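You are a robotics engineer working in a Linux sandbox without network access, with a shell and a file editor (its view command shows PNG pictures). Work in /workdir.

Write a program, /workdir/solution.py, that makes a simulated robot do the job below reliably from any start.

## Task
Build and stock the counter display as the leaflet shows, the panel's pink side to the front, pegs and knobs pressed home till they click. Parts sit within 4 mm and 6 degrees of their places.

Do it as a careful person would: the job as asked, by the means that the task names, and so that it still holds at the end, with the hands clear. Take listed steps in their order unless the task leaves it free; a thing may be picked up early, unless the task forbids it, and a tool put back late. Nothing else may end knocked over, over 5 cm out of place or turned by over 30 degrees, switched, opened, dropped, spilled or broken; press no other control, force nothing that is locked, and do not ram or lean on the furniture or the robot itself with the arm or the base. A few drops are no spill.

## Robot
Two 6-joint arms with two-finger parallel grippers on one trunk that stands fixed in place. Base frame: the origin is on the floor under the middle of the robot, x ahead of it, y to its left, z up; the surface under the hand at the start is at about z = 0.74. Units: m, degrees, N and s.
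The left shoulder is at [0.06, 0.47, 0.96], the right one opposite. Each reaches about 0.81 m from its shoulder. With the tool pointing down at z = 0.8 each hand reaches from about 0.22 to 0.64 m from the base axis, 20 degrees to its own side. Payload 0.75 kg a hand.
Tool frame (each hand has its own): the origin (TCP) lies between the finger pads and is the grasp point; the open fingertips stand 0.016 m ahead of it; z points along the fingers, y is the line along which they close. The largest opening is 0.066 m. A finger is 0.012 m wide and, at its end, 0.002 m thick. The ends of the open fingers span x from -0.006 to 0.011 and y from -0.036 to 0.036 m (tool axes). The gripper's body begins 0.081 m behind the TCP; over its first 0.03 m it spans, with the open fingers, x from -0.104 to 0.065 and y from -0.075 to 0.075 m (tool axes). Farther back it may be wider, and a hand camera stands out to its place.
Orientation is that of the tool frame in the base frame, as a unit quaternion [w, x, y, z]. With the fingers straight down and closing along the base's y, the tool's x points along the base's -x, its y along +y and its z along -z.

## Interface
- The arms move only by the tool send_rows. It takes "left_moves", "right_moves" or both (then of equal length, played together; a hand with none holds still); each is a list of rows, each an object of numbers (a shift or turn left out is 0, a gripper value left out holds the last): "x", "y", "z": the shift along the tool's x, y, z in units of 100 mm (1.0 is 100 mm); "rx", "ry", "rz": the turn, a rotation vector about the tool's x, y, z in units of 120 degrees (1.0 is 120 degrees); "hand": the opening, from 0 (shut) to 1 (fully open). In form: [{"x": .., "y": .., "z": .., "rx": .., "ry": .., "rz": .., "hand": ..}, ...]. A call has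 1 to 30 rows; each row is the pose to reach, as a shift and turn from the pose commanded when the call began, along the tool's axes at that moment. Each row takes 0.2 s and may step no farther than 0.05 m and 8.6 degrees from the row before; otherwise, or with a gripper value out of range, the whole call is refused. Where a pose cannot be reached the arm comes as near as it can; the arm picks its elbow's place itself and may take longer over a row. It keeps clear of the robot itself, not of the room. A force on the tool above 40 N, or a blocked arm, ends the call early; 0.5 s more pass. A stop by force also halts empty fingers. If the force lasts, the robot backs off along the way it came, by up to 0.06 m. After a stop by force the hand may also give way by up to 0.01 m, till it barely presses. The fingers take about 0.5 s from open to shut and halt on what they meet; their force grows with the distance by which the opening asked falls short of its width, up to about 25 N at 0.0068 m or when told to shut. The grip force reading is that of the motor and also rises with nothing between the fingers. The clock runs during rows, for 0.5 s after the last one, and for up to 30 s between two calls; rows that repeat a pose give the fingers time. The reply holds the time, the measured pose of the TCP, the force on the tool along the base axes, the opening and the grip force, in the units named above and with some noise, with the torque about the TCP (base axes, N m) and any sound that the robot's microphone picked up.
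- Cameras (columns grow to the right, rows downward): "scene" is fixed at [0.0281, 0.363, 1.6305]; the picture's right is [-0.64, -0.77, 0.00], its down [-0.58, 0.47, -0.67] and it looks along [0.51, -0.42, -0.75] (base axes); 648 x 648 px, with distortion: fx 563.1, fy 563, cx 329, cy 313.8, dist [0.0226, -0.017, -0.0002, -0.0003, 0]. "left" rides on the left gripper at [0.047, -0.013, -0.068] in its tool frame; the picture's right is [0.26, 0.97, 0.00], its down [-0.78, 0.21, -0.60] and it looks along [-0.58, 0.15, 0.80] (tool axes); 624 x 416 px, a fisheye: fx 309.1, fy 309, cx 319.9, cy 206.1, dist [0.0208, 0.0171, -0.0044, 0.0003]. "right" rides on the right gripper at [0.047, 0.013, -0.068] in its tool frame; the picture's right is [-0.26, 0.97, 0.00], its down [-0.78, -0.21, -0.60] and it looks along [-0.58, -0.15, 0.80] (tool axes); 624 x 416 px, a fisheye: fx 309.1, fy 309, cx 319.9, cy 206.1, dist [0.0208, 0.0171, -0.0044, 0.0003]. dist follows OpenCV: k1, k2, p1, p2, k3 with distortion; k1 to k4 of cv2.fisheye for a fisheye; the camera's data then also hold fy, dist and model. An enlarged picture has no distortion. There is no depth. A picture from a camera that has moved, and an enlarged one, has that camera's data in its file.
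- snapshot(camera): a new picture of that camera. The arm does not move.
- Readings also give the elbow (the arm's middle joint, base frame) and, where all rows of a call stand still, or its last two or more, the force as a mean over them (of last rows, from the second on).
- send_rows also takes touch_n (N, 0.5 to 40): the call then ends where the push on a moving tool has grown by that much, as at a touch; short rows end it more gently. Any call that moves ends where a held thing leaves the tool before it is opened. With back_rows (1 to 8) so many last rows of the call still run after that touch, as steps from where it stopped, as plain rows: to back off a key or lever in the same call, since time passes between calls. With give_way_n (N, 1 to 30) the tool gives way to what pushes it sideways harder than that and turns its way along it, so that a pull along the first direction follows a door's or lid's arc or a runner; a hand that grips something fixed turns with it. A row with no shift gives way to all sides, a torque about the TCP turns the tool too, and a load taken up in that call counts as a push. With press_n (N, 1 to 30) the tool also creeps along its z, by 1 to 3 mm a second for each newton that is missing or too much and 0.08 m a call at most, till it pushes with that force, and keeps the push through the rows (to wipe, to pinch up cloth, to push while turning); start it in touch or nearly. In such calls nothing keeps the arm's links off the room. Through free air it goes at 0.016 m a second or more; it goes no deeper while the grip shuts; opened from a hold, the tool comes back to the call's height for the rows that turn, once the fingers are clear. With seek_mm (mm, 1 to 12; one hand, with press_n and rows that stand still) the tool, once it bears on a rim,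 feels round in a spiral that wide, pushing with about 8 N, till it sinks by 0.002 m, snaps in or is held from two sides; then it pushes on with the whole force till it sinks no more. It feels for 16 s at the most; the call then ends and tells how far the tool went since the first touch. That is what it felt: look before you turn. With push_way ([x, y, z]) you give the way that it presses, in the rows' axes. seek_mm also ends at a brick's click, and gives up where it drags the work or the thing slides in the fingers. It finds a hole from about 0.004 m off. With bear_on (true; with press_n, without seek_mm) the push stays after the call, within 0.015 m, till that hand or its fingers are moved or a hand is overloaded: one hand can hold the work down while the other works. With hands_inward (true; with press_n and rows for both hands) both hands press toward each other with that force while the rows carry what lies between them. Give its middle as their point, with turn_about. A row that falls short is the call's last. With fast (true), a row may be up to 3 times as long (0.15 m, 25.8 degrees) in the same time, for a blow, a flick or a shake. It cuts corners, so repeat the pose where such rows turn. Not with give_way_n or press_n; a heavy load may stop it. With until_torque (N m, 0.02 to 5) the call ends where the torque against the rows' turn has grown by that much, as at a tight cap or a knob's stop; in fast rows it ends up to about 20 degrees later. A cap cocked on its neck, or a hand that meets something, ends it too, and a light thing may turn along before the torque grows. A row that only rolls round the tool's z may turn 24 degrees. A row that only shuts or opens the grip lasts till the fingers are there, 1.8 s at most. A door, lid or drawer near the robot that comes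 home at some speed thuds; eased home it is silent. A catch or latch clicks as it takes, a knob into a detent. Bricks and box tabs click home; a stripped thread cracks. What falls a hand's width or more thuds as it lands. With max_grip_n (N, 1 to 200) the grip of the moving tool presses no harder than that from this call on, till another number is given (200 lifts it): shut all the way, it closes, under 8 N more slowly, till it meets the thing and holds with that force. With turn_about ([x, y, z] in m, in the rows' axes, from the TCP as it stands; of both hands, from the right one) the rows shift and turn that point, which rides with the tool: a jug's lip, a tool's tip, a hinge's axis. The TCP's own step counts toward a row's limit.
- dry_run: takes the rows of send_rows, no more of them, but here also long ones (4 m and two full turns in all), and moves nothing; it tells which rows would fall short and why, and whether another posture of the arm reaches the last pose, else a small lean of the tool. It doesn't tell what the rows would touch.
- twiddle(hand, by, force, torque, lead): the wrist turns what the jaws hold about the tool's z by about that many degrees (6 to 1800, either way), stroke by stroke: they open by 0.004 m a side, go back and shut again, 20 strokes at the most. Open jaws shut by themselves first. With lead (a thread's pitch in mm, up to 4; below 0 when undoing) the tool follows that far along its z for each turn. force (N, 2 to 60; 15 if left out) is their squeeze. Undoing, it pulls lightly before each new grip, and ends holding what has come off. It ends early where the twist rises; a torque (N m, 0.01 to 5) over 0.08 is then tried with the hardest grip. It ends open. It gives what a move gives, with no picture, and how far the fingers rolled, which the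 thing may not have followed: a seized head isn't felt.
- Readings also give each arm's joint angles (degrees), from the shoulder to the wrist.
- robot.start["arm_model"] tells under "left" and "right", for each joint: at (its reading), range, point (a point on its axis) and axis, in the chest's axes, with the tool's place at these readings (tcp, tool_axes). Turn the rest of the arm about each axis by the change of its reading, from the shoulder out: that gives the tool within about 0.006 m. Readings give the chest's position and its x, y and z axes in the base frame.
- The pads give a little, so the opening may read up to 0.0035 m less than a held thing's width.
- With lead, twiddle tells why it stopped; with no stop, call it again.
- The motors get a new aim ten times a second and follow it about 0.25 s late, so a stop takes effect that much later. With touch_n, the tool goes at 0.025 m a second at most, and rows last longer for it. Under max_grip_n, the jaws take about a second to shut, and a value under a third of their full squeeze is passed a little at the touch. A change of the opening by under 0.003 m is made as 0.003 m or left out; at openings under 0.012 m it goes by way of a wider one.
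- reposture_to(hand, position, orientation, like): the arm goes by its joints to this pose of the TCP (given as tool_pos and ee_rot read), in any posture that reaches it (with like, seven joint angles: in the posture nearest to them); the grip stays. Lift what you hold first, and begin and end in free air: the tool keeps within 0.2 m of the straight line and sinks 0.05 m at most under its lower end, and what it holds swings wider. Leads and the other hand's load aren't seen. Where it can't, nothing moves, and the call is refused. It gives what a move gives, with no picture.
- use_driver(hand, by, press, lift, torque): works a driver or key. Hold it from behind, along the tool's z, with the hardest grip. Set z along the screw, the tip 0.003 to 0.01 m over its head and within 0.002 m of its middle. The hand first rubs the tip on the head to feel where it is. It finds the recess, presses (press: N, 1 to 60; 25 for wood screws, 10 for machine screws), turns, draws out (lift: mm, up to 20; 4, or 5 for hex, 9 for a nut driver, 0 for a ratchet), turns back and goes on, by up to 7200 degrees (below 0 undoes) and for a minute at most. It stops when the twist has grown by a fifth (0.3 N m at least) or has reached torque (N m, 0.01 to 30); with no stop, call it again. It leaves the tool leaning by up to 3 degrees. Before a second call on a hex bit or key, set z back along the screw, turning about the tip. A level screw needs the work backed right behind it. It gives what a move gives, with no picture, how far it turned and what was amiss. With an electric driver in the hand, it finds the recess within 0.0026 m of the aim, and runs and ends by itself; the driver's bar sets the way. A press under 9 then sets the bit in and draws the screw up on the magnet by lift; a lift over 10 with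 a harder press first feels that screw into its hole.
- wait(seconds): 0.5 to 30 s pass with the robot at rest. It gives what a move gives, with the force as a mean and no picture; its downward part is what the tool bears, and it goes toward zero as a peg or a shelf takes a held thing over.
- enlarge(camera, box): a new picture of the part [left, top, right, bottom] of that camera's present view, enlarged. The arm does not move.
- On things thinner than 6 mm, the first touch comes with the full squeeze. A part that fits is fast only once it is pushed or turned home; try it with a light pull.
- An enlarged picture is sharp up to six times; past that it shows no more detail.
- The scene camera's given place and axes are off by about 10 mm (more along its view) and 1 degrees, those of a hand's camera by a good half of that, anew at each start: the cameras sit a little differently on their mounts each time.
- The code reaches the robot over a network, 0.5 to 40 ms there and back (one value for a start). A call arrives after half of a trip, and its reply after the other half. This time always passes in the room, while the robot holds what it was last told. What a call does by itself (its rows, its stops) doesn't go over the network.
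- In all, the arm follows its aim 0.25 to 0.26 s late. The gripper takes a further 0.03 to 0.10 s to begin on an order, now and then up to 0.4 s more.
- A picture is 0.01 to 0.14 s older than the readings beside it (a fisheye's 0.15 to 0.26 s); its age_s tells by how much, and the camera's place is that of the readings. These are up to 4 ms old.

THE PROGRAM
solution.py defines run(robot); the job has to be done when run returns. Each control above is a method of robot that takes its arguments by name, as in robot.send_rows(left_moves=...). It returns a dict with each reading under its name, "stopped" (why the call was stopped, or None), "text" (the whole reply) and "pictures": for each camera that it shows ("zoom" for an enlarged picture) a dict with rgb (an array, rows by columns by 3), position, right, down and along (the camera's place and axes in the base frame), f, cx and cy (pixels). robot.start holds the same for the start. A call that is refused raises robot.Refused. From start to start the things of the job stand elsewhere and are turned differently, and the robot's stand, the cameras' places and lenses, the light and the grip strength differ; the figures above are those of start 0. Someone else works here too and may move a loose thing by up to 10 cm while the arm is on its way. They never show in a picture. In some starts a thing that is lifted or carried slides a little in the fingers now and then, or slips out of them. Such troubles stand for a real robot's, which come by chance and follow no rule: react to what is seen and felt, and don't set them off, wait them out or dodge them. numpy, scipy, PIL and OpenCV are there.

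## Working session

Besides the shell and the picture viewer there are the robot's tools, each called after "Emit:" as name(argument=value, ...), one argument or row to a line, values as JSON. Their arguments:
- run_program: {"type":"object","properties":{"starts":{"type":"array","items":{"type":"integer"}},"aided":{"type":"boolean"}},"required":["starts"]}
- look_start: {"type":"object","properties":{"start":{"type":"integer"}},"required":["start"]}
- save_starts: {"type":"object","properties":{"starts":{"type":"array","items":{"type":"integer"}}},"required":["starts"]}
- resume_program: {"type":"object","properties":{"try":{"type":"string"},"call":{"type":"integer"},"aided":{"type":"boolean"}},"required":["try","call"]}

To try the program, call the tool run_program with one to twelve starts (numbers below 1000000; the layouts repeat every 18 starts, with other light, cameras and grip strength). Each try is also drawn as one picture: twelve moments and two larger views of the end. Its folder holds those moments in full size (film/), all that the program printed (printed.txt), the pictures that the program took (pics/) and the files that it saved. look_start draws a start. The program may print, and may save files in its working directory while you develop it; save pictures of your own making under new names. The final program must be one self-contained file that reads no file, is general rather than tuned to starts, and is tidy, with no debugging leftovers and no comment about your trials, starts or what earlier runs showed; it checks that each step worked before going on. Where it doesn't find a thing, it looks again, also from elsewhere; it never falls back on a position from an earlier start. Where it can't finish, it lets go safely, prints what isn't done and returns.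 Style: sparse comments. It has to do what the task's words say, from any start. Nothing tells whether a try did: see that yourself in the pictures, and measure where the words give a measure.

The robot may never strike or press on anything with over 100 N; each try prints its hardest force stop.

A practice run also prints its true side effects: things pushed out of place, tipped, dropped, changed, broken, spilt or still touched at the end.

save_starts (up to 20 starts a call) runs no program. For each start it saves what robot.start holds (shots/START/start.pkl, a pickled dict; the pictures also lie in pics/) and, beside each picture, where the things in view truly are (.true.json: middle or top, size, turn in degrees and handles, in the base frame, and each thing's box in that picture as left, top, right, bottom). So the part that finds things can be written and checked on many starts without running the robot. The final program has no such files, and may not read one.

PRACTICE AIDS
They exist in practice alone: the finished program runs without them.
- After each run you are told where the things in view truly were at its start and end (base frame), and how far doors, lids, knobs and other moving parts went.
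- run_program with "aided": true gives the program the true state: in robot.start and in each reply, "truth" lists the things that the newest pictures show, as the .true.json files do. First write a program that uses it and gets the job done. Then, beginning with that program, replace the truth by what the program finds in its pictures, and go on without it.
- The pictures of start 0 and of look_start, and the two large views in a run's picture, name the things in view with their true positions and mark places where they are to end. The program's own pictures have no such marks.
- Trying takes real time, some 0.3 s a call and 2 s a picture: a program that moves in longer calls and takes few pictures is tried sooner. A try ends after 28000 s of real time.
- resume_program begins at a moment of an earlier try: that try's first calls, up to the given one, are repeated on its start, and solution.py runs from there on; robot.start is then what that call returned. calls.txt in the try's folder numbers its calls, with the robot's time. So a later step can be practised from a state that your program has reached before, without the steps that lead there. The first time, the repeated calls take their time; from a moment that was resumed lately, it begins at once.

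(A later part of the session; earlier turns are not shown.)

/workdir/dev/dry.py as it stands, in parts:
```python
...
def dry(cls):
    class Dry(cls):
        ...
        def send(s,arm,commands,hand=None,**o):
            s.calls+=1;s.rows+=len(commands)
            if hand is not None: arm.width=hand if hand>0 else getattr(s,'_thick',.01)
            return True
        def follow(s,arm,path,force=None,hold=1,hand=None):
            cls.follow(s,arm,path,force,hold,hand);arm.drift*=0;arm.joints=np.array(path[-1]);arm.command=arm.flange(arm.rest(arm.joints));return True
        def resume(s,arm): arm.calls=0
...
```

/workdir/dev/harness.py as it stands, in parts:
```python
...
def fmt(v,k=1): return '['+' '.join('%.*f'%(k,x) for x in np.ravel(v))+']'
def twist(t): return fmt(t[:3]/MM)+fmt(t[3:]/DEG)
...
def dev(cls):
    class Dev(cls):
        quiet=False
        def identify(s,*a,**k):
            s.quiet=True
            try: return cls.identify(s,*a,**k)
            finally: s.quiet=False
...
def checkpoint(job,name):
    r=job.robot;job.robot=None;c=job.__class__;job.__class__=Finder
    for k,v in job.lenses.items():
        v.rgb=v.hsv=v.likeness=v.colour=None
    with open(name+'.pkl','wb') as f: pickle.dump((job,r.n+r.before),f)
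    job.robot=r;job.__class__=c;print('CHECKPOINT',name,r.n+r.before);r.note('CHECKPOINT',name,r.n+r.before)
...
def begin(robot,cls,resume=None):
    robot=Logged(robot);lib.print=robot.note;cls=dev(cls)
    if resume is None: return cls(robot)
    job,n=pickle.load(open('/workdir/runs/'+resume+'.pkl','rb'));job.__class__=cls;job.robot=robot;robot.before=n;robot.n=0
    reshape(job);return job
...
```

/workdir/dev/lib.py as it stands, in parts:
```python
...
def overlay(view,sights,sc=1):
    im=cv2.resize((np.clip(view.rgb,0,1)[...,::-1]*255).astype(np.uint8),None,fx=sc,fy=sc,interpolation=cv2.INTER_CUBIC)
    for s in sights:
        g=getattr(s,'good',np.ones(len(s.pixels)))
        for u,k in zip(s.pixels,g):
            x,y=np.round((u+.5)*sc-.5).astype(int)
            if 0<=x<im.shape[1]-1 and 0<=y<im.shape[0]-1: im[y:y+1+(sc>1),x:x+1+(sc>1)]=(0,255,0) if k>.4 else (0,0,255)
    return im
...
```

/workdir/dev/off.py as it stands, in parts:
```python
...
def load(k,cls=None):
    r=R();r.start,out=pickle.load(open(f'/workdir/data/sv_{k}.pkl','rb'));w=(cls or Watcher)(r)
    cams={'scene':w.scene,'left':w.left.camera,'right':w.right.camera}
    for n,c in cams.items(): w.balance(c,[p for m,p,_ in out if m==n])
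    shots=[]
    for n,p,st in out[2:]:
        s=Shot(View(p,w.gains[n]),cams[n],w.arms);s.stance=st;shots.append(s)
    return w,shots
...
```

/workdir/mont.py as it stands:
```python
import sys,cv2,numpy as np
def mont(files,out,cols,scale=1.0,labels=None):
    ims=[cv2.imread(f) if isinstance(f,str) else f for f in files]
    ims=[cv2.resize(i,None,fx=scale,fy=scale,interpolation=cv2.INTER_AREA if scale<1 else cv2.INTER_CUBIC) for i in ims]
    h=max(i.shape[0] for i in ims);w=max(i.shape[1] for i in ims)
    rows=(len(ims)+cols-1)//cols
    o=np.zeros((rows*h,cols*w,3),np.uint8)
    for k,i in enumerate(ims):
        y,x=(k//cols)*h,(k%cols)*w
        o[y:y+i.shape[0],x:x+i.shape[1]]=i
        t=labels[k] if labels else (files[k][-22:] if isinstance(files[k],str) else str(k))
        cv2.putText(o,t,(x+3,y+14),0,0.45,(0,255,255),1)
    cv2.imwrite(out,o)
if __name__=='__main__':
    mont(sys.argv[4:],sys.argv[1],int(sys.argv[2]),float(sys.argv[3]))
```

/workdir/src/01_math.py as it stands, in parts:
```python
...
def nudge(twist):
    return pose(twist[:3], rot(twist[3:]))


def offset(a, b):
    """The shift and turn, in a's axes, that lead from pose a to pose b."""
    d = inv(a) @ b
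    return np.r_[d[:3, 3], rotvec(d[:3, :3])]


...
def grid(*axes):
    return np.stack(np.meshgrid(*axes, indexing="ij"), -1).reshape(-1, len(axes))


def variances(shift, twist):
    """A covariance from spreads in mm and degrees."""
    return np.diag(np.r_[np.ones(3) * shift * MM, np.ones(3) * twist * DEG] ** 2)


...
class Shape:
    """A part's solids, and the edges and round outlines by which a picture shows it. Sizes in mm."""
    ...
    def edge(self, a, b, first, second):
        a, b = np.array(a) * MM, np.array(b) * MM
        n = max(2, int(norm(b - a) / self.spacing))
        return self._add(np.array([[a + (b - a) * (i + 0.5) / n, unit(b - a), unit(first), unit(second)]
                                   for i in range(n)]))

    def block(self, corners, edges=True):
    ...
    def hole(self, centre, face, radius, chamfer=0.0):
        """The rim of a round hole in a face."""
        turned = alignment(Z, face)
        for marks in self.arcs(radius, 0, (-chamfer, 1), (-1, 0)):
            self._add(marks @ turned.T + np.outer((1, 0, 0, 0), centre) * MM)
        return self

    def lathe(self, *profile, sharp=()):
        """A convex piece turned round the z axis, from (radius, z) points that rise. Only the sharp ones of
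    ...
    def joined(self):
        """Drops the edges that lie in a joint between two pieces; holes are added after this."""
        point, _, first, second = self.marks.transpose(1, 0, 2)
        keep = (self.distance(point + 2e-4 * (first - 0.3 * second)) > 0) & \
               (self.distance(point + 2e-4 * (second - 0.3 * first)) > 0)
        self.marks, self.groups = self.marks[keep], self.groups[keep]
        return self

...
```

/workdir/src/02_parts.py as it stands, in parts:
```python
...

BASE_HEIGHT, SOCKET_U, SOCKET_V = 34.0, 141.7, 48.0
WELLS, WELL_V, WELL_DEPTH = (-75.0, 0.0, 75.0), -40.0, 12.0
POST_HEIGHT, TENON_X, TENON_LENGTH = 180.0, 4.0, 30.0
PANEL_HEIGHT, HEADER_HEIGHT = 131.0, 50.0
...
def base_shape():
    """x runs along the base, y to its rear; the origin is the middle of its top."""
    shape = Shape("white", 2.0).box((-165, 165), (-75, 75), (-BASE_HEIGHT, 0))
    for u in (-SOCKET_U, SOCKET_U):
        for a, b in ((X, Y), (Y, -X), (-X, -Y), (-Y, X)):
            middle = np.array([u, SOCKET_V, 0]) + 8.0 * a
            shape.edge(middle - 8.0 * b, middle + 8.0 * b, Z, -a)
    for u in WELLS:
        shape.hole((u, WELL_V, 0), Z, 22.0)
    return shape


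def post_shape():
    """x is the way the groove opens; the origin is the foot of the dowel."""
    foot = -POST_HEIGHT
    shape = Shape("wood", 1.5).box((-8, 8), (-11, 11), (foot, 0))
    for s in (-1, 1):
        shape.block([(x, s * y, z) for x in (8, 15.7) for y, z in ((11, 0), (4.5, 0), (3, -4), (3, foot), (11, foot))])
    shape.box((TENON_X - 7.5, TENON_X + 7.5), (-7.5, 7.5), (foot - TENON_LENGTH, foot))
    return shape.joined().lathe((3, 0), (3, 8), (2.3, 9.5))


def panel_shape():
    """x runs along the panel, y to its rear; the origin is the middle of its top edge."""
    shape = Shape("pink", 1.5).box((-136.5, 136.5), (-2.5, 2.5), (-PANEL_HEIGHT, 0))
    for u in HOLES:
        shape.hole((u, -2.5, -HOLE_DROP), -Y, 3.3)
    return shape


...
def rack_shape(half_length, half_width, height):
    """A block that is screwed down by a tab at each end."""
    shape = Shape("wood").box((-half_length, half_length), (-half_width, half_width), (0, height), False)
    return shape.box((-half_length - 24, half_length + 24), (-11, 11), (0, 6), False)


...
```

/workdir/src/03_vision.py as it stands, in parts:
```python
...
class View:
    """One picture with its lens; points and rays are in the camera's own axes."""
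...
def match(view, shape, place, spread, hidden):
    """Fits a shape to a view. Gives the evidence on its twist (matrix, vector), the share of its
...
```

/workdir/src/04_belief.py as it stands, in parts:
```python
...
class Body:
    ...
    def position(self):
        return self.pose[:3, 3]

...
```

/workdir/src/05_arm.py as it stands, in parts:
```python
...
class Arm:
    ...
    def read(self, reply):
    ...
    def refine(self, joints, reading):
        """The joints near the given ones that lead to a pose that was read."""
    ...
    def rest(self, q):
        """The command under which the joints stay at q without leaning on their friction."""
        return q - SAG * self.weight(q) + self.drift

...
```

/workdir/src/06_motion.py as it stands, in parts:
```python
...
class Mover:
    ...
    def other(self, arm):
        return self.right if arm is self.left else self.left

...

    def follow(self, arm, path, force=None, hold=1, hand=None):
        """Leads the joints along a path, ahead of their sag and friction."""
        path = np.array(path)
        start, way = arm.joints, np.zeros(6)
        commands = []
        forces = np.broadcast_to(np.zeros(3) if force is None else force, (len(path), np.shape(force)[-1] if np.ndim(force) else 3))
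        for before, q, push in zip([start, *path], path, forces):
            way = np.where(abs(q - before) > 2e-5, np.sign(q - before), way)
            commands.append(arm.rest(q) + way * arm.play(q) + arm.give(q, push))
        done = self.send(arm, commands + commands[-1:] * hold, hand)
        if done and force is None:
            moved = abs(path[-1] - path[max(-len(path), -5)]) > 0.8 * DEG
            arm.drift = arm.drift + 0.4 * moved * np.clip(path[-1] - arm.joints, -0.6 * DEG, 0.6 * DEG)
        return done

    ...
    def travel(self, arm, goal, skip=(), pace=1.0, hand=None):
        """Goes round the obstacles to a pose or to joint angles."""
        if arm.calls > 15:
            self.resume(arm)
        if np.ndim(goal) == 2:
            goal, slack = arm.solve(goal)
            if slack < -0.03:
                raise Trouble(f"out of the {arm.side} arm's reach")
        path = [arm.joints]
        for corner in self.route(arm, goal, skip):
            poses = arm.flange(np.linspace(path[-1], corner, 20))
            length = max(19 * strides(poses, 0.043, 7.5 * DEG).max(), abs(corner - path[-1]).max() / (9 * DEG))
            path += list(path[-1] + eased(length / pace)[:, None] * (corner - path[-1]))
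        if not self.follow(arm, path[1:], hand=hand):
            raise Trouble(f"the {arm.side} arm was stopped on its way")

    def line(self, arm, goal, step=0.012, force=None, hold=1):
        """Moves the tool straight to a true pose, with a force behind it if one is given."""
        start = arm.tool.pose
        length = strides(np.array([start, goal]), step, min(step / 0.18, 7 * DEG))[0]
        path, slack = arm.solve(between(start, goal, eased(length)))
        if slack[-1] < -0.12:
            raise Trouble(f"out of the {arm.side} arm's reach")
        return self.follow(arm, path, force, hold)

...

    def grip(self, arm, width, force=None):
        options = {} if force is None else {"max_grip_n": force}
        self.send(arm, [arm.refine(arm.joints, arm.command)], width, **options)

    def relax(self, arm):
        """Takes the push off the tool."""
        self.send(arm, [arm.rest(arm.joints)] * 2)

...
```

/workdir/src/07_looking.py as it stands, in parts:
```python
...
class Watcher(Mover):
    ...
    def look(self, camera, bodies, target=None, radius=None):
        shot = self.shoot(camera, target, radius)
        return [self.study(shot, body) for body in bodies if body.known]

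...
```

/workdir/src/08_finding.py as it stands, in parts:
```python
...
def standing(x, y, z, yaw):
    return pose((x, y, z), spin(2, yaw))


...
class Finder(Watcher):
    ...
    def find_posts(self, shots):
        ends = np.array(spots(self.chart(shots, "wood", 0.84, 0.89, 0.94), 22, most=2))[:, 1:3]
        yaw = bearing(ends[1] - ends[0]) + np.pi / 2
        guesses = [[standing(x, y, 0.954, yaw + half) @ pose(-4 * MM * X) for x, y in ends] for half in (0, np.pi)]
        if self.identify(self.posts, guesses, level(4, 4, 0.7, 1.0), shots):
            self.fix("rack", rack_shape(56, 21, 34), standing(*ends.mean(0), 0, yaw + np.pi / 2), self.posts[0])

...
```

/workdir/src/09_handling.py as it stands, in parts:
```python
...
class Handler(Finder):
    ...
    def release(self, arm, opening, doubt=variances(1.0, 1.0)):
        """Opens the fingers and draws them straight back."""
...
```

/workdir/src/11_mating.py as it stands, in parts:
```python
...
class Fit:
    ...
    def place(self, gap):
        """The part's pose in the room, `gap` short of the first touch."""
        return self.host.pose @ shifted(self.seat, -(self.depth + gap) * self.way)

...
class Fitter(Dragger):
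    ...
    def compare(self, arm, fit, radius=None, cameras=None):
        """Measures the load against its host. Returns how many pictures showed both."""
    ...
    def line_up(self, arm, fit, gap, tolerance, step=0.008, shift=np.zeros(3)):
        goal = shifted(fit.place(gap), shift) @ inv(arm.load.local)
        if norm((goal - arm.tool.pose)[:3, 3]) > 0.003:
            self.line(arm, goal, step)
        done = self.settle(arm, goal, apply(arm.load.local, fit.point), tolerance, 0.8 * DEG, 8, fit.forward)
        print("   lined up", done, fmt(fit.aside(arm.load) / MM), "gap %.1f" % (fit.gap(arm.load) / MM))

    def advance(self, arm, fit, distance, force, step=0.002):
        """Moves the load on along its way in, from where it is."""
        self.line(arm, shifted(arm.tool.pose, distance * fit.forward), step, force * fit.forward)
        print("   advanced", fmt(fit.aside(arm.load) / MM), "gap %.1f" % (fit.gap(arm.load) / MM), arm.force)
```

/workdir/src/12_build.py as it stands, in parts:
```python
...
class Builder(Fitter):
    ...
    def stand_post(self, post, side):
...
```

Emit:
resume_program(
  try="021_start3",
  call=136,
)

```text
start 3: the program ran to its end; ended at 291 s after 25 calls; force stops 0; side effects: show post is still touched; picture: runs/022_start3/film.png
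truly, at the start (base frame, m): display base middle [0.566, -0.106, 0.757], turned -87.0 degrees; grooved post middle [0.555, 0.28, 0.854], turned -180.0 degrees; grooved post middle [0.555, 0.21, 0.854], turned -180.0 degrees; pink peg panel middle [0.746, 0.2, 0.81], turned -90.0 degrees; header sign middle [0.695, 0.2, 0.769], turned -90.0 degrees; red hair tie card middle [0.625, -0.442, 0.784], turned -90.0 degrees; yellow hair tie card middle [0.565, -0.358, 0.784], turned -90.0 degrees; blue hair tie card middle [0.625, -0.358, 0.784], turned -90.0 degrees; purple hair tie card middle [0.565, -0.442, 0.784], turned -90.0 degrees; black elastics tub middle [0.41, -0.153, 0.761], turned 78.0 degrees; orange elastics tub middle [0.589, 0.129, 0.761], turned -105.0 degrees; green elastics tub middle [0.328, -0.154, 0.761], turned -139.0 degrees; pink post knob middle [0.46, 0.248, 0.76], turned -90.0 degrees; pink post knob middle [0.361, 0.002, 0.752], turned 44.0 degrees; display peg middle [0.466, -0.331, 0.761], turned -90.0 degrees; display peg middle [0.466, -0.377, 0.761], turned -90.0 degrees
truly, at the end (base frame, m): display base middle [0.361, -0.009, 0.757], turned -87.0 degrees; grooved post middle [0.555, 0.28, 0.854], turned -180.0 degrees; grooved post middle [0.417, -0.146, 0.891], turned 93.0 degrees; pink peg panel middle [0.746, 0.2, 0.81], turned -90.0 degrees; header sign middle [0.695, 0.2, 0.769], turned -90.0 degrees; red hair tie card middle [0.625, -0.442, 0.784], turned -90.0 degrees; yellow hair tie card middle [0.565, -0.358, 0.784], turned -90.0 degrees; blue hair tie card middle [0.625, -0.358, 0.784], turned -90.0 degrees; purple hair tie card middle [0.565, -0.442, 0.784], turned -90.0 degrees; black elastics tub middle [0.34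, -0.32, 0.761], turned 18.0 degrees; orange elastics tub middle [0.379, 0.241, 0.761], turned -105.0 degrees; green elastics tub middle [0.21, -0.343, 0.761], turned -167.0 degrees; pink post knob middle [0.46, 0.248, 0.76], turned -90.0 degrees; pink post knob middle [0.28, 0.238, 0.752], turned -16.0 degrees; display peg middle [0.466, -0.377, 0.761], turned -90.0 degrees; display peg middle [0.466, -0.423, 0.761], turned -90.0 degrees
```

```bash
cd /workdir; python3 mont.py v/a.png 4 0.7 runs/022_start3/pics/*zoom.png
```

```text
(no output)
```

View /workdir/v/a.png

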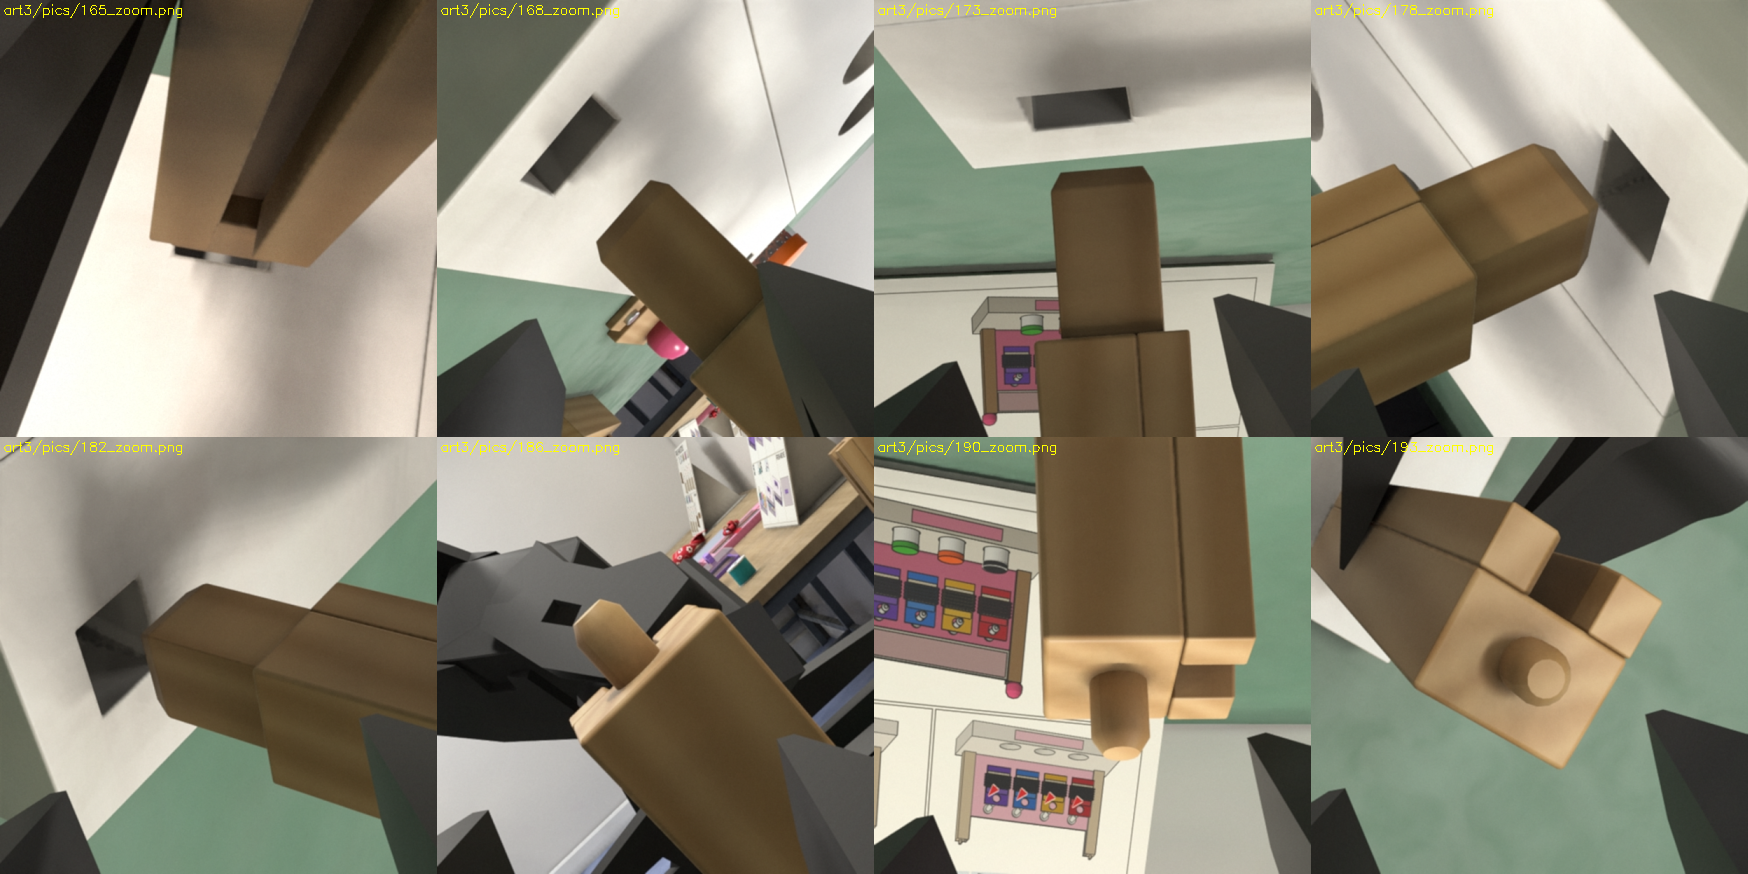

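```bash
cd /workdir; cat runs/022_start3/calls.txt | tail -32 | tr '\n' ';'; python3 - <<'EOF'
import pickle,sys
sys.path.insert(0,'/workdir/dev')
from harness import *
out=pickle.load(open('data/post.pkl','rb'))
for p,g,(post,base),cam in out: print(fmt((cam@post)[:3,3]*1e3),fmt((cam@base)[:3,3]*1e3),fmt(cam[:3,3]*1e3))
EOF
```

```text
130 227.5 s send_rows;131 233.6 s send_rows;132 238.8 s send_rows;133 238.8 s snapshot;134 239.0 s snapshot;135 239.1 s enlarge;136 239.3 s enlarge;137 242.2 s send_rows;138 242.2 s snapshot;139 242.2 s enlarge;140 250.9 s send_rows;141 255.2 s send_rows;142 255.2 s snapshot;143 255.2 s enlarge;144 260.9 s send_rows;145 264.2 s send_rows;146 264.2 s snapshot;147 264.2 s enlarge;148 271.0 s send_rows;149 273.4 s send_rows;150 273.4 s snapshot;151 273.4 s enlarge;152 278.6 s send_rows;153 278.6 s snapshot;154 278.6 s enlarge;155 284.7 s send_rows;156 286.8 s send_rows;157 286.8 s snapshot;158 286.8 s enlarge;159 291.2 s send_rows;160 291.2 s snapshot;161 291.2 s enlarge;[417.3 -151.6 998.8] [361.9 -10.1 774.2] [415.5 -283.9 823.5]
[417.3 -151.6 998.8] [361.9 -10.1 774.2] [415.5 -283.9 823.5]
[417.8 -151.1 995.7] [361.9 -10.1 774.2] [257.4 -146.2 826.4]
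[417.8 -151.1 995.7] [361.9 -10.1 774.2] [257.4 -146.2 826.4]
[418.5 -151.1 994.8] [361.9 -10.1 774.2] [560.4 -233.7 871.1]
[418.5 -151.1 994.8] [361.9 -10.1 774.2] [560.4 -233.7 871.1]
[418.5 -151.4 993.3] [361.9 -10.1 774.2] [319.1 -266.9 895.0]
[418.5 -151.4 993.3] [361.9 -10.1 774.2] [319.1 -266.9 895.0]
[418.6 -151.2 992.9] [361.9 -10.1 774.2] [419.6 -286.9 1010.8]
[418.6 -151.2 992.9] [361.9 -10.1 774.2] [419.7 -286.9 1010.8]
[418.4 -151.1 992.3] [361.9 -10.1 774.2] [286.4 -168.7 1058.7]
[418.4 -151.1 992.3] [361.9 -10.1 774.2] [286.4 -168.7 1058.7]
[418.5 -151.2 992.0] [361.9 -10.1 774.2] [378.0 -153.1 1128.0]
[418.5 -151.2 992.0] [361.9 -10.1 774.2] [378.0 -153.1 1128.0]
```

```bash
cd /workdir/dev; cat > p1.py <<'EOF'
from harness import *
out=pickle.load(open('../data/post.pkl','rb'))
def build(p,arg):
    foot=-p['H'];s=Shape("wood",1.0).box((-p['bx'],8),(-p['by'],p['by']),(foot,0))
    for k in(-1,1): s.block([(x,k*y,z) for x in(8,p['lip']) for y,z in((p['by'],0),(p['g']+p['gc'],0),(p['g'],-p['gh']),(p['g'],foot),(p['by'],foot))])
    t,c=p['t'],p['c'];s.block([(p['tx']+a*w,b*w,z) for a in(-1,1) for b in(-1,1) for w,z in((t,foot),(t,foot-p['L']+p['ch']),(t-c,foot-p['L']))])
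    s.joined().lathe((p['r'],0),(p['r'],p['d1']),(p['r2'],p['d2']),sharp=(2,));return [(s,np.eye(4))]
p0=dict(H=184,bx=8,by=11,lip=15.7,g=3,gc=1.5,gh=4,t=7.7,c=1.3,ch=3,tx=2.5,L=26,r=3,d1=8,r2=1.8,d2=11)
groups=[]
for i in range(0,len(out),2):
    views=[View(out[j][0],out[j][1]) for j in(i,i+1)];pl=out[i][2][0];sh=build(p0,0)[0][0]
    sp=variances(3,1.2)
    for v in views:
        r=match(v,sh,pl,sp,nothing);pl=pl@nudge(r[4]);sp=np.linalg.inv(np.linalg.inv(sp)+r[0]*.2)+variances(.2,.1)
    groups.append(dict(place=pl,spread=variances(2,1),shots=[(v,np.eye(4),0,nothing) for v in views]))
p=refine(build,p0,{'*':1.5},groups,10,(8,6,6,4,4,3,3,2),False)
mont([overlay(g['shots'][1][0],g['sights'][1]) for g in groups],'../v/a.png',4,.75)
def bb(p,arg):
    s=Shape("white",1.).box((-165,165),(-75,75),(-34,0))
    for a,b in((X,Y),(Y,-X),(-X,-Y),(-Y,X)):
        m=np.array([p['u'],p['v'],0])+p['s']*a;s.edge(m-7.5*b,m+7.5*b,Z,-a)
    for u in WELLS: s.hole((u*p['wu']/75,p['wv'],0),Z,p['wr'])
    return [(s,np.eye(4))]
q0=dict(u=141.7,v=48,s=8,wu=75,wv=-40,wr=22);groups=[]
for i in range(0,8,2):
    views=[View(out[j][0],out[j][1]) for j in(i,i+1)];pl=out[i][2][1];sh=bb(q0,0)[0][0];sp=variances(2,1)
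    for v in views:
        r=match(v,sh,pl,sp,nothing);pl=pl@nudge(r[4]);sp=np.linalg.inv(np.linalg.inv(sp)+r[0]*.2)+variances(.2,.1)
    groups.append(dict(place=pl,spread=variances(2,1),shots=[(v,np.eye(4),0,nothing) for v in views]))
refine(bb,q0,{'*':1.5},groups,6,(4,3,3,2),False)
EOF
python3 p1.py
```

```text
H=188.24(0.56) bx=8.09(0.04) by=11.14(0.03) lip=16.08(0.03) g=3.07(0.03) gc=1.62(0.04) gh=3.73(0.13) t=8.11(0.02) c=1.56(0.03) ch=3.14(0.03) tx=3.90(0.03) L=26.80(0.09) r=2.80(0.02) d1=8.71(0.07) r2=1.55(0.03) d2=10.36(0.05)
u=141.95(0.05) v=47.99(0.05) s=8.16(0.02) wu=74.71(0.14) wv=-39.89(0.16) wr=22.19(0.06)
```

View /workdir/v/a.png

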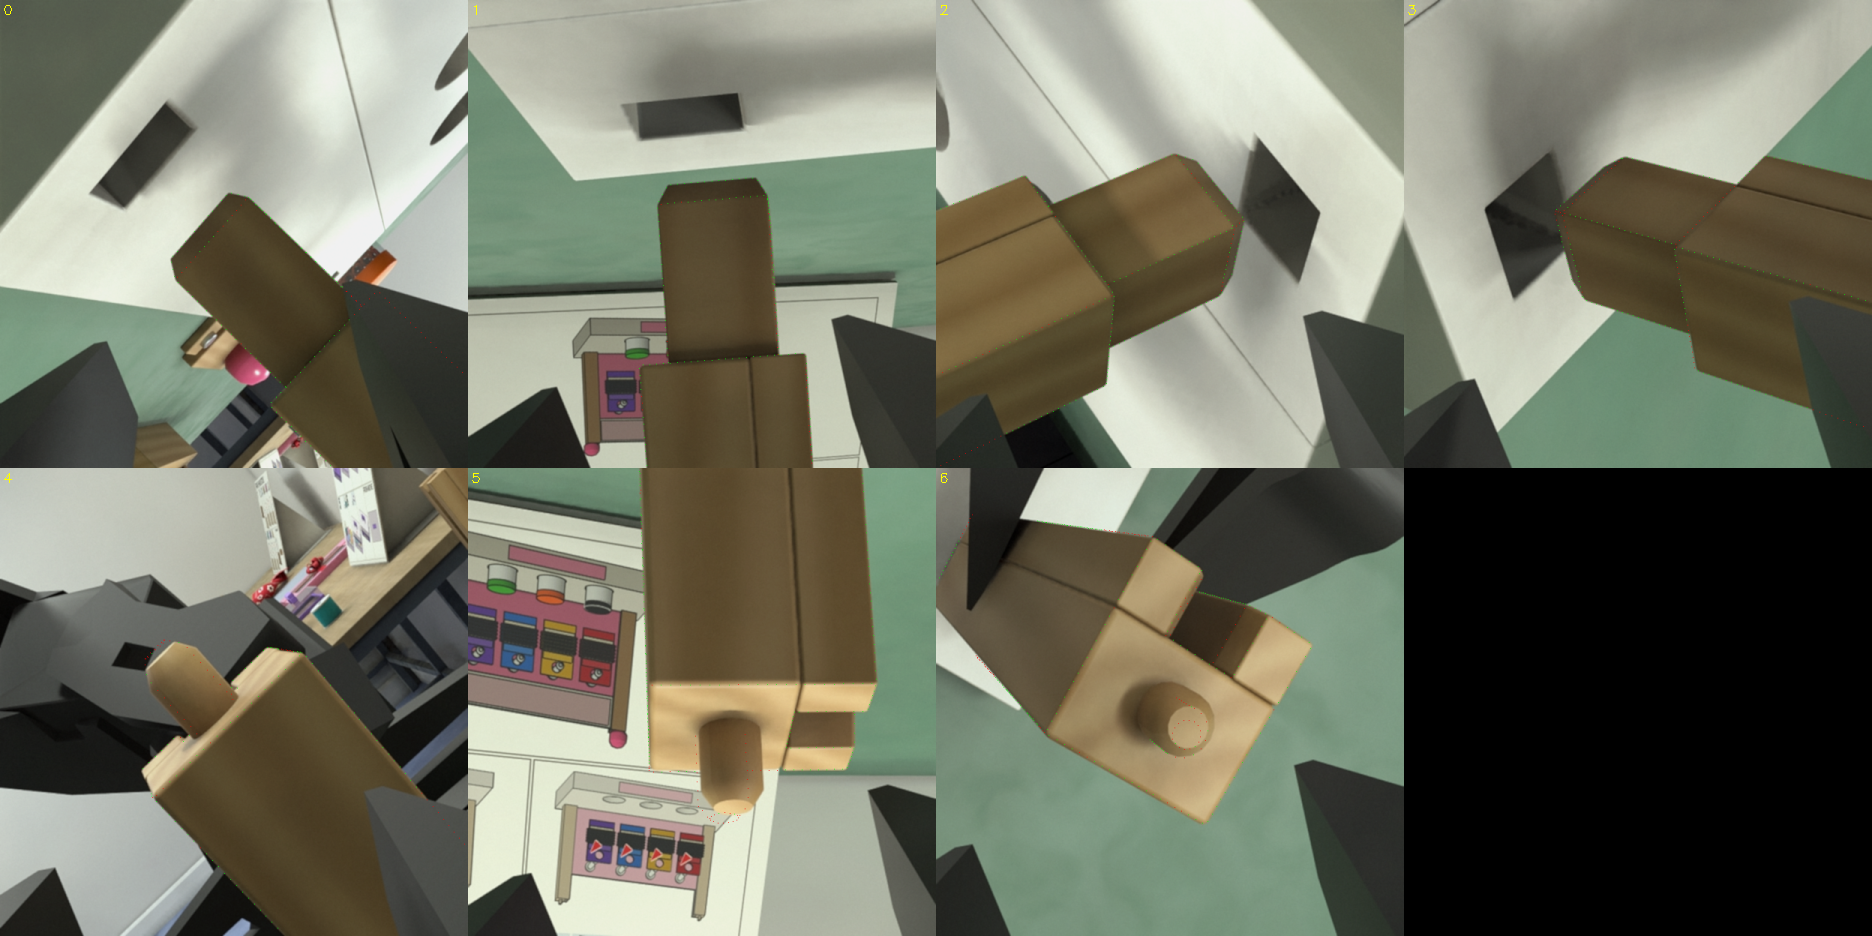

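```bash
cd /workdir; python3 - <<'EOF'
s=open('src/02_parts.py').read()
s=s.replace("34.0, 141.7, 48.0","34.0, 142.0, 48.0").replace("180.0, 4.0, 30.0","185.0, 4.0, 26.0")
s=s.replace("+ 8.0 * a\n","+ 8.2 * a\n").replace("Z, 22.0)","Z, 22.2)")
a=s.index("    for s in (-1, 1):\n        shape.block([(x, s * y, z)");b=s.index("def panel_shape")
s=s[:a]+'''    for s in (-1, 1):
        shape.block([(x, s * y, z) for x in (8, 15.9) for y, z in ((11, 0), (4.6, 0), (3, -3.7), (3, foot), (11, foot))])
    shape.block([(TENON_X + a * half, b * half, foot - drop) for a, b in grid((-1, 1), (-1, 1))
                 for half, drop in ((8, 0), (8, TENON_LENGTH - 3), (6.5, TENON_LENGTH))])
    return shape.joined().lathe((2.8, 0), (2.8, 8), (1.55, 10), sharp=(2,))


'''+s[b:]
open('src/02_parts.py','w').write(s)
s=open('src/08_finding.py').read()
s=s.replace("standing(x, y, 0.954, yaw + half)","standing(x, y, 0.955, yaw + half)").replace("rack_shape(56, 21, 34)","rack_shape(56, 21, 30)")
open('src/08_finding.py','w').write(s)
s=open('src/06_motion.py').read()
s=s.replace('''        done = self.send(arm, commands + commands[-1:] * hold, hand)
''','''        done = self.send(arm, commands + commands[-1:] + [arm.rest(path[-1])] * rest, hand)
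''').replace("def follow(self, arm, path, force=None, hold=1, hand=None):","def follow(self, arm, path, force=None, hand=None, rest=False):")
s=s.replace("self.follow(arm, path[1:], hand=hand)","self.follow(arm, path[1:], hand=hand, rest=True)").replace("force=None, hold=1):","force=None):").replace("self.follow(arm, path, force, hold)","self.follow(arm, path, force)")
open('src/06_motion.py','w').write(s)
s=open('dev/dry.py').read()
s=s.replace("force=None,hold=1,hand=None):","*a,**k):").replace("cls.follow(s,arm,path,force,hold,hand)","cls.follow(s,arm,path,*a,**k)")
open('dev/dry.py','w').write(s)
EOF
cat > solution.py <<'EOF'
import sys; sys.path.insert(0,'/workdir/dev')
from harness import *
def run(robot):
    job=begin(robot,Builder,'020_start3/base');job.posts.sort(key=lambda p:p.position[1])
    for post,side in zip(job.posts,(1,-1)):
        arm,fit=job.stand_post(post,side)
        job.line_up(arm,fit,.004,.5*MM)
        job.compare(arm,fit,.03)
        job.line_up(arm,fit,.003,.5*MM)
        job.advance(arm,fit,.009,3)
        job.compare(arm,fit,.03)
        job.advance(arm,fit,.010,4)
        job.advance(arm,fit,.014,8)
        job.compare(arm,fit,.03)
        job.relax(arm)
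        job.release(arm,POST_OPENING)
        job.look(job.other(arm).camera,[job.base,post]);print(twist(offset(fit.place(-fit.depth),post.pose)))
        checkpoint(job,'post%d'%side)
EOF
```

```text
(no output)
```

Emit:
resume_program(
  try="020_start3",
  call=121,
)

```text
start 3: the program ran to its end; ended at 329 s after 86 calls; force stops 0; side effects: none; picture: runs/023_start3/film.png
truly, at the start (base frame, m): display base middle [0.566, -0.106, 0.757], turned -87.0 degrees; grooved post middle [0.555, 0.28, 0.854], turned -180.0 degrees; grooved post middle [0.555, 0.21, 0.854], turned -180.0 degrees; pink peg panel middle [0.746, 0.2, 0.81], turned -90.0 degrees; header sign middle [0.695, 0.2, 0.769], turned -90.0 degrees; red hair tie card middle [0.625, -0.442, 0.784], turned -90.0 degrees; yellow hair tie card middle [0.565, -0.358, 0.784], turned -90.0 degrees; blue hair tie card middle [0.625, -0.358, 0.784], turned -90.0 degrees; purple hair tie card middle [0.565, -0.442, 0.784], turned -90.0 degrees; black elastics tub middle [0.41, -0.153, 0.761], turned 78.0 degrees; orange elastics tub middle [0.589, 0.129, 0.761], turned -105.0 degrees; green elastics tub middle [0.328, -0.154, 0.761], turned -139.0 degrees; pink post knob middle [0.46, 0.248, 0.76], turned -90.0 degrees; pink post knob middle [0.361, 0.002, 0.752], turned 44.0 degrees; display peg middle [0.466, -0.331, 0.761], turned -90.0 degrees; display peg middle [0.466, -0.377, 0.761], turned -90.0 degrees
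truly, at the end (base frame, m): display base middle [0.295, -0.005, 0.757], turned -86.0 degrees; grooved post middle [0.521, 0.132, 0.751], turned -79.0 degrees; grooved post middle [0.414, -0.144, 0.85], turned 94.0 degrees; pink peg panel middle [0.746, 0.2, 0.81], turned -90.0 degrees; header sign middle [0.695, 0.2, 0.769], turned -90.0 degrees; red hair tie card middle [0.625, -0.442, 0.784], turned -90.0 degrees; yellow hair tie card middle [0.565, -0.358, 0.784], turned -90.0 degrees; blue hair tie card middle [0.625, -0.358, 0.784], turned -90.0 degrees; purple hair tie card middle [0.565, -0.442, 0.784], turned -90.0 degrees; black elastics tub middle [0.34, -0.32, 0.761], turned 18.0 degrees; orange elastics tub middle [0.379, 0.241, 0.761], turned -105.0 degrees; green elastics tub middle [0.261, -0.301, 0.761], turned -169.0 degrees; pink post knob middle [0.46, 0.248, 0.76], turned -90.0 degrees; pink post knob middle [0.28, 0.238, 0.752], turned -16.0 degrees; display peg middle [0.466, -0.331, 0.761], turned -90.0 degrees; display peg middle [0.466, -0.377, 0.761], turned -90.0 degrees
[2.5 1.7 -9.0][-0.3 -0.8 -0.0]
CHECKPOINT post1 166
[2.8 2.1 -8.5][-1.1 1.9 -0.7]
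CHECKPOINT post-1 207
```

```bash
cd /workdir; grep -v "snapshot\|enlarge" runs/023_start3/log.txt | cut -c1-150; python3 mont.py v/a.png 4 0.7 $(ls runs/023_start3/ov/*_r.jpg | tail -12)
```

```text
GRASP left [0.9 0.0 -110.0] [-0.87 0.00 -0.50] [-0.50 0.00 0.87]
#122 reposture_to {'hand': 'left'} [0.345, 0.0209, 0.818] F[6.5, -6.6, -1.8] w0.0437 g0.1
#123 send_rows {'left_moves': 27} [0.4965, 0.202, 0.8709] F[1.2, -0.3, -0.8] w0.0376 g0.1
   see 0124_000_l post 0.73 192 [-0.1 1.8 0.1][0.7 -0.0 -0.7]
#125 send_rows {'left_moves': 6} [0.5159, 0.2015, 0.8587] F[-9.3, 6.7, 4.7] w0.0376 g0.0
   see 0126_001_l post 0.87 224 [-0.5 1.0 0.0][0.1 0.1 -3.1]
#127 send_rows {'left_moves': 7} [0.5359, 0.2031, 0.8481] F[-8.9, 6.5, 5.0] w0.0376 g0.1
#128 send_rows {'left_moves': 1} [0.5369, 0.2035, 0.848] F[-8.8, 5.39, 5.05] w0.0213 g32.9
#129 send_rows {'left_moves': 10} [0.5363, 0.2033, 0.8962] F[-0.1, -0.1, -8.6] w0.0213 g33.6
#130 send_rows {'left_moves': 22} [0.5083, -0.0187, 0.9823] F[-11.8, 17.1, -2.3] w0.0213 g32.5
#131 send_rows {'left_moves': 30} [0.4138, -0.1377, 0.9007] F[-2.7, 1.5, -2.0] w0.0213 g32.6
#132 send_rows {'right_moves': 21} [0.408, -0.206, 0.8113] F[-6.8, -1.5, -0.9] w0.026 g0.0
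   see 0133_002_r base 0.13 29 [-2.5 -0.2 2.7][-0.0 0.1 0.1]
   see 0133_002_r post 0.87 191 [-1.4 -0.7 -2.1][0.2 0.0 -0.6]
   see 0134_003_l base 0.24 12 [0.3 3.3 -0.6][0.2 0.0 0.2]
   see 0134_003_l post 0.94 260 [0.1 1.2 -0.4][-0.4 -0.4 0.2]
   miss [-0.4 -0.9 0.0] gap 18.5 sd [1.00 0.94 0.97] tilt [-0.3 -0.2 -0.4]
   see 0135_004_r base 0.00 0 [-0.0 0.0 0.0][0.0 0.0 0.0]
   see 0135_004_r post 0.73 71 [0.3 -0.4 0.1][-0.1 -0.0 -0.2]
   see 0136_005_l base out of sight
   see 0136_005_l post 0.97 150 [0.1 0.1 -0.2][0.0 -0.1 0.1]
   miss [-0.3 -0.7 0.0] gap 18.4 sd [0.97 0.89 0.91] tilt [-0.3 -0.3 -0.5]
#137 send_rows {'left_moves': 6} [0.4153, -0.1358, 0.8863] F[2.3, -2.6, 3.5] w0.0213 g32.7
#138 send_rows {'left_moves': 2} [0.4153, -0.1361, 0.8842] F[-12.2, 14.0, 4.0] w0.0213 g33.3
#139 send_rows {'left_moves': 2} [0.4136, -0.1374, 0.8851] F[-0.3, -0.3, -6.9] w0.0213 g32.9
#140 send_rows {'left_moves': 2} [0.414, -0.1379, 0.8881] F[6.7, -8.5, -7.3] w0.0213 g32.8
#141 send_rows {'left_moves': 2} [0.4153, -0.137, 0.8877] F[-0.1, -0.7, 1.8] w0.0213 g32.7
#142 send_rows {'left_moves': 2} [0.4144, -0.1357, 0.8848] F[5.8, -5.0, 1.6] w0.0213 g32.8
#143 send_rows {'left_moves': 2} [0.4133, -0.1358, 0.8838] F[-7.4, 10.1, 1.8] w0.0213 g32.9
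#144 send_rows {'left_moves': 2} [0.4139, -0.1375, 0.8876] F[-7.5, 9.3, 1.4] w0.0213 g32.6
#145 send_rows {'left_moves': 2} [0.4144, -0.137, 0.8869] F[0.7, -2.1, 2.2] w0.0213 g32.7
   lined up False [0.0 0.2 -0.0] gap 3.9
   see 0146_006_r base 0.03 1 [0.4 0.0 -0.4][-0.0 -0.0 -0.0]
   see 0146_006_r post 0.75 91 [0.1 -0.2 0.1][0.1 0.1 -0.1]
   see 0147_007_l base out of sight
   see 0147_007_l post 0.99 139 [0.0 0.0 -0.0][0.0 -0.1 0.1]
   miss [-0.7 -1.4 0.0] gap 4.0 sd [0.96 0.89 0.88] tilt [0.2 0.2 0.1]
#148 send_rows {'left_moves': 2} [0.4154, -0.1356, 0.8855] F[-0.2, -2.8, 2.5] w0.0213 g32.8
#149 send_rows {'left_moves': 2} [0.4161, -0.1361, 0.8844] F[-8.3, 10.9, 3.3] w0.0213 g32.5
#150 send_rows {'left_moves': 2} [0.4135, -0.1391, 0.8863] F[4.7, -4.6, -6.6] w0.0213 g33.3
#151 send_rows {'left_moves': 2} [0.4134, -0.1377, 0.8843] F[14.2, -18.8, -8.8] w0.0213 g32.6
#152 send_rows {'left_moves': 2} [0.4142, -0.137, 0.8848] F[11.8, -17.8, -7.9] w0.0213 g33.1
#153 send_rows {'left_moves': 2} [0.4146, -0.1365, 0.8863] F[-0.9, 0.5, -8.2] w0.0213 g32.7
#154 send_rows {'left_moves': 2} [0.4142, -0.1378, 0.8884] F[-8.3, 10.9, 3.1] w0.0213 g32.9
#155 send_rows {'left_moves': 2} [0.4139, -0.1378, 0.8865] F[-2.0, 2.4, 3.8] w0.0213 g33.2
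   lined up False [0.5 -0.5 0.0] gap 3.6
#156 send_rows {'left_moves': 9} [0.4124, -0.1357, 0.8675] F[2.5, -3.5, 3.8] w0.0213 g32.7
   advanced [-1.9 3.1 -0.0] gap -15.4 [ 2.5 -3.5  3.8]
   see 0157_008_r base 0.00 0 [0.0 0.0 -0.0][-0.0 -0.0 -0.0]
   see 0157_008_r post 0.87 63 [0.4 0.0 -0.1][-0.0 0.0 -0.1]
   see 0158_009_l base out of sight
   see 0158_009_l post 0.98 140 [0.0 -0.0 0.0][0.0 -0.0 0.0]
   miss [-2.7 2.1 -0.0] gap -15.3 sd [0.96 0.90 0.86] tilt [-0.1 -0.5 -0.1]
#159 send_rows {'left_moves': 9} [0.4118, -0.134, 0.8478] F[-7.3, 10.0, 6.4] w0.0213 g33.0
   advanced [-2.6 6.3 -0.0] gap -35.1 [-7.3 10.   6.4]
#160 send_rows {'left_moves': 11} [0.4142, -0.1369, 0.847] F[-4.3, 6.2, 17.0] w0.0213 g33.0
   advanced [0.5 0.8 -0.0] gap -35.5 [-4.3  6.2 17. ]
   see 0161_010_r base 0.02 1 [0.0 0.0 -0.0][-0.0 0.0 -0.0]
   see 0161_010_r post 0.46 16 [0.4 1.0 -0.0][0.3 -0.1 -0.0]
   see 0162_011_l base out of sight
   see 0162_011_l post 0.40 50 [0.0 0.1 -0.0][0.1 -0.0 0.0]
   miss [-0.8 -0.2 -0.0] gap -35.3 sd [0.96 0.93 0.89] tilt [-0.3 0.1 -0.0]
#163 send_rows {'left_moves': 3} [0.4144, -0.1371, 0.8474] F[-1.4, 2.3, -2.2] w0.0213 g32.7
#164 send_rows {'left_moves': 1} [0.4144, -0.1369, 0.847] F[-1.69, 1.98, -1.86] w0.0382 g0.1
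#165 send_rows {'left_moves': 8} [0.4118, -0.0976, 0.8693] F[11.6, -14.6, -7.2] w0.0382 g0.2
   see 0166_012_r base 0.05 8 [0.1 -0.2 -0.2][-0.0 -0.0 0.0]
   see 0166_012_r post 0.94 236 [1.9 1.4 -0.0][-0.0 -0.9 -0.2]
CHECKPOINT post1 166
GRASP left [3.9 7.0 -150.0] [0.00 0.87 -0.50] [0.00 -0.50 -0.87]
#167 reposture_to {'hand': 'left'} [0.4116, -0.0973, 0.869] F[-2.8, 1.1, -1.9] w0.0382 g0.1
#168 send_rows {'left_moves': 28} [0.6334, 0.3505, 0.9703] F[-0.7, -1.0, 3.5] w0.0382 g0.1
#169 send_rows {'left_moves': 12} [0.554, 0.3259, 0.8365] F[5.4, 0.8, -2.4] w0.0382 g0.1
   see 0170_013_l post 0.99 321 [1.2 1.4 0.0][0.4 -0.1 -2.6]
#171 send_rows {'left_moves': 6} [0.5536, 0.3037, 0.8255] F[-14.9, 0.1, 5.0] w0.0382 g0.0
   see 0172_014_l post 0.99 166 [0.2 0.2 0.0][0.1 0.1 0.0]
#173 send_rows {'left_moves': 7} [0.5543, 0.2848, 0.8141] F[-11.5, 2.0, 4.4] w0.0382 g0.0
#174 send_rows {'left_moves': 1} [0.5546, 0.2845, 0.8137] F[-2.8, 1.74, 4.3] w0.0231 g32.5
#175 send_rows {'left_moves': 10} [0.5546, 0.2844, 0.8636] F[-0.8, -1.2, -8.2] w0.0231 g33.5
#176 send_rows {'left_moves': 30} [0.5348, 0.3176, 1.043] F[2.8, -0.2, 4.9] w0.0231 g32.7
#177 send_rows {'left_moves': 13} [0.388, 0.1289, 0.8631] F[1.8, -5.5, -2.3] w0.0231 g33.2
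#178 send_rows {'right_moves': 30} [0.4284, 0.0694, 0.8541] F[-19.5, -19.9, 0.7] w0.026 g0.0
#179 send_rows {'right_moves': 3} [0.4259, 0.0718, 0.8534] F[1.3, -0.9, -2.6] w0.026 g0.1
   see 0180_015_r base 0.03 8 [0.0 0.7 -0.7][0.1 -0.0 -0.0]
   see 0180_015_r post 0.83 221 [-3.0 -3.0 -1.1][1.0 -1.0 -0.2]
   see 0181_016_l base out of sight
   see 0181_016_l post 0.93 139 [1.8 1.0 -0.6][-0.5 0.7 -0.1]
   miss [0.8 -0.8 0.0] gap 20.0 sd [1.02 0.90 0.77] tilt [0.7 -0.3 -0.2]
   see 0182_017_r base 0.01 0 [0.1 0.0 -0.0][-0.0 -0.0 0.0]
   see 0182_017_r post 0.67 84 [0.1 -0.3 -0.5][-0.1 -0.3 0.3]
   see 0183_018_l base out of sight
   see 0183_018_l post 0.95 74 [0.0 -0.1 0.2][-0.1 0.1 0.0]
   miss [0.4 -1.2 0.0] gap 20.0 sd [0.94 0.83 0.74] tilt [0.6 -0.4 0.0]
#184 send_rows {'left_moves': 6} [0.3887, 0.1303, 0.849] F[-4.9, 7.5, 4.4] w0.0229 g33.2
#185 send_rows {'left_moves': 2} [0.3877, 0.1309, 0.8472] F[1.3, -2.9, 4.5] w0.0229 g33.6
#186 send_rows {'left_moves': 2} [0.3879, 0.1307, 0.8475] F[-2.2, 3.5, -5.7] w0.0229 g33.4
#187 send_rows {'left_moves': 2} [0.3885, 0.1296, 0.8486] F[-0.8, -2.2, -8.1] w0.0229 g33.3
   lined up True [-0.2 -0.2 0.0] gap 4.0
   see 0188_019_r base 0.01 0 [0.0 0.0 -0.0][-0.0 -0.0 0.0]
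   see 0188_019_r post 0.71 104 [-0.7 -0.6 0.6][0.0 0.0 0.2]
   see 0189_020_l base out of sight
   see 0189_020_l post 0.96 70 [0.0 -0.1 0.1][-0.0 0.1 -0.0]
   miss [-0.2 0.8 -0.0] gap 5.3 sd [0.94 0.82 0.74] tilt [-0.0 0.5 -0.1]
#190 send_rows {'left_moves': 2} [0.3891, 0.1279, 0.8496] F[-4.9, 7.4, 2.9] w0.0229 g33.1
#191 send_rows {'left_moves': 2} [0.3889, 0.1282, 0.8478] F[0.3, -2.8, 2.7] w0.0229 g33.2
#192 send_rows {'left_moves': 2} [0.3885, 0.1298, 0.8472] F[3.7, -9.9, -6.1] w0.0229 g32.7
#193 send_rows {'left_moves': 2} [0.3898, 0.1293, 0.848] F[-4.2, 6.7, 4.3] w0.0229 g32.8
#194 send_rows {'left_moves': 2} [0.3883, 0.1305, 0.8456] F[4.3, -10.6, -7.4] w0.0229 g33.2
#195 send_rows {'left_moves': 2} [0.3883, 0.1308, 0.8464] F[-1.0, 1.1, -8.8] w0.0229 g33.0
#196 send_rows {'left_moves': 2} [0.3893, 0.1298, 0.8478] F[-0.8, 0.2, -9.0] w0.0229 g33.0
   lined up True [0.2 0.1 0.0] gap 3.5
#197 send_rows {'left_moves': 9} [0.3883, 0.1306, 0.8347] F[-4.2, 10.3, 4.1] w0.0229 g33.4
   advanced [-1.5 1.5 -0.0] gap -9.6 [-4.2 10.3  4.1]
   see 0198_021_r base 0.01 0 [0.0 -0.2 0.0][-0.0 -0.0 0.0]
   see 0198_021_r post 0.81 94 [-0.4 -0.2 0.0][0.0 0.1 0.2]
   see 0199_022_l base 0.16 3 [-0.2 0.0 0.0][0.0 0.0 0.0]
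   see 0199_022_l post 0.90 69 [0.0 -0.0 0.1][-0.0 0.0 -0.0]
   miss [-1.3 2.3 -0.0] gap -8.7 sd [0.95 0.83 0.74] tilt [-0.7 0.8 -0.0]
#200 send_rows {'left_moves': 9} [0.3866, 0.1324, 0.8198] F[-3.4, 6.6, 4.1] w0.0229 g32.7
   advanced [-4.0 4.4 -0.0] gap -24.5 [-3.4  6.6  4.1]
#201 send_rows {'left_moves': 11} [0.3883, 0.1312, 0.8094] F[-3.8, 10.0, 20.2] w0.0231 g33.2
   advanced [-2.0 3.4 -0.0] gap -34.9 [-3.8 10.  20.2]
   see 0202_023_r base 0.01 0 [0.1 -0.0 -0.0][-0.0 -0.0 -0.0]
   see 0202_023_r post 0.37 28 [0.1 -0.3 -0.0][-0.1 -0.0 -0.0]
   see 0203_024_l base 0.02 0 [-0.1 0.0 0.0][0.0 0.0 0.0]
   see 0203_024_l post 0.33 15 [-0.1 0.0 -0.0][-0.0 0.1 -0.0]
   miss [-1.5 3.7 -0.0] gap -33.7 sd [0.99 0.86 0.76] tilt [-1.1 1.7 -0.7]
#204 send_rows {'left_moves': 2} [0.3883, 0.1314, 0.8098] F[0.2, 2.2, -2.6] w0.0229 g32.9
#205 send_rows {'left_moves': 1} [0.3882, 0.1315, 0.8097] F[0.28, 3.04, -2.28] w0.0379 g0.0
#206 send_rows {'left_moves': 8} [0.3504, 0.1288, 0.8338] F[5.4, -10.4, -8.8] w0.0379 g0.0
   see 0207_025_r base 0.04 9 [0.1 0.3 -0.2][0.1 -0.0 0.0]
   see 0207_025_r post 0.10 29 [-0.1 0.2 0.0][0.4 0.2 0.1]
CHECKPOINT post-1 207
```

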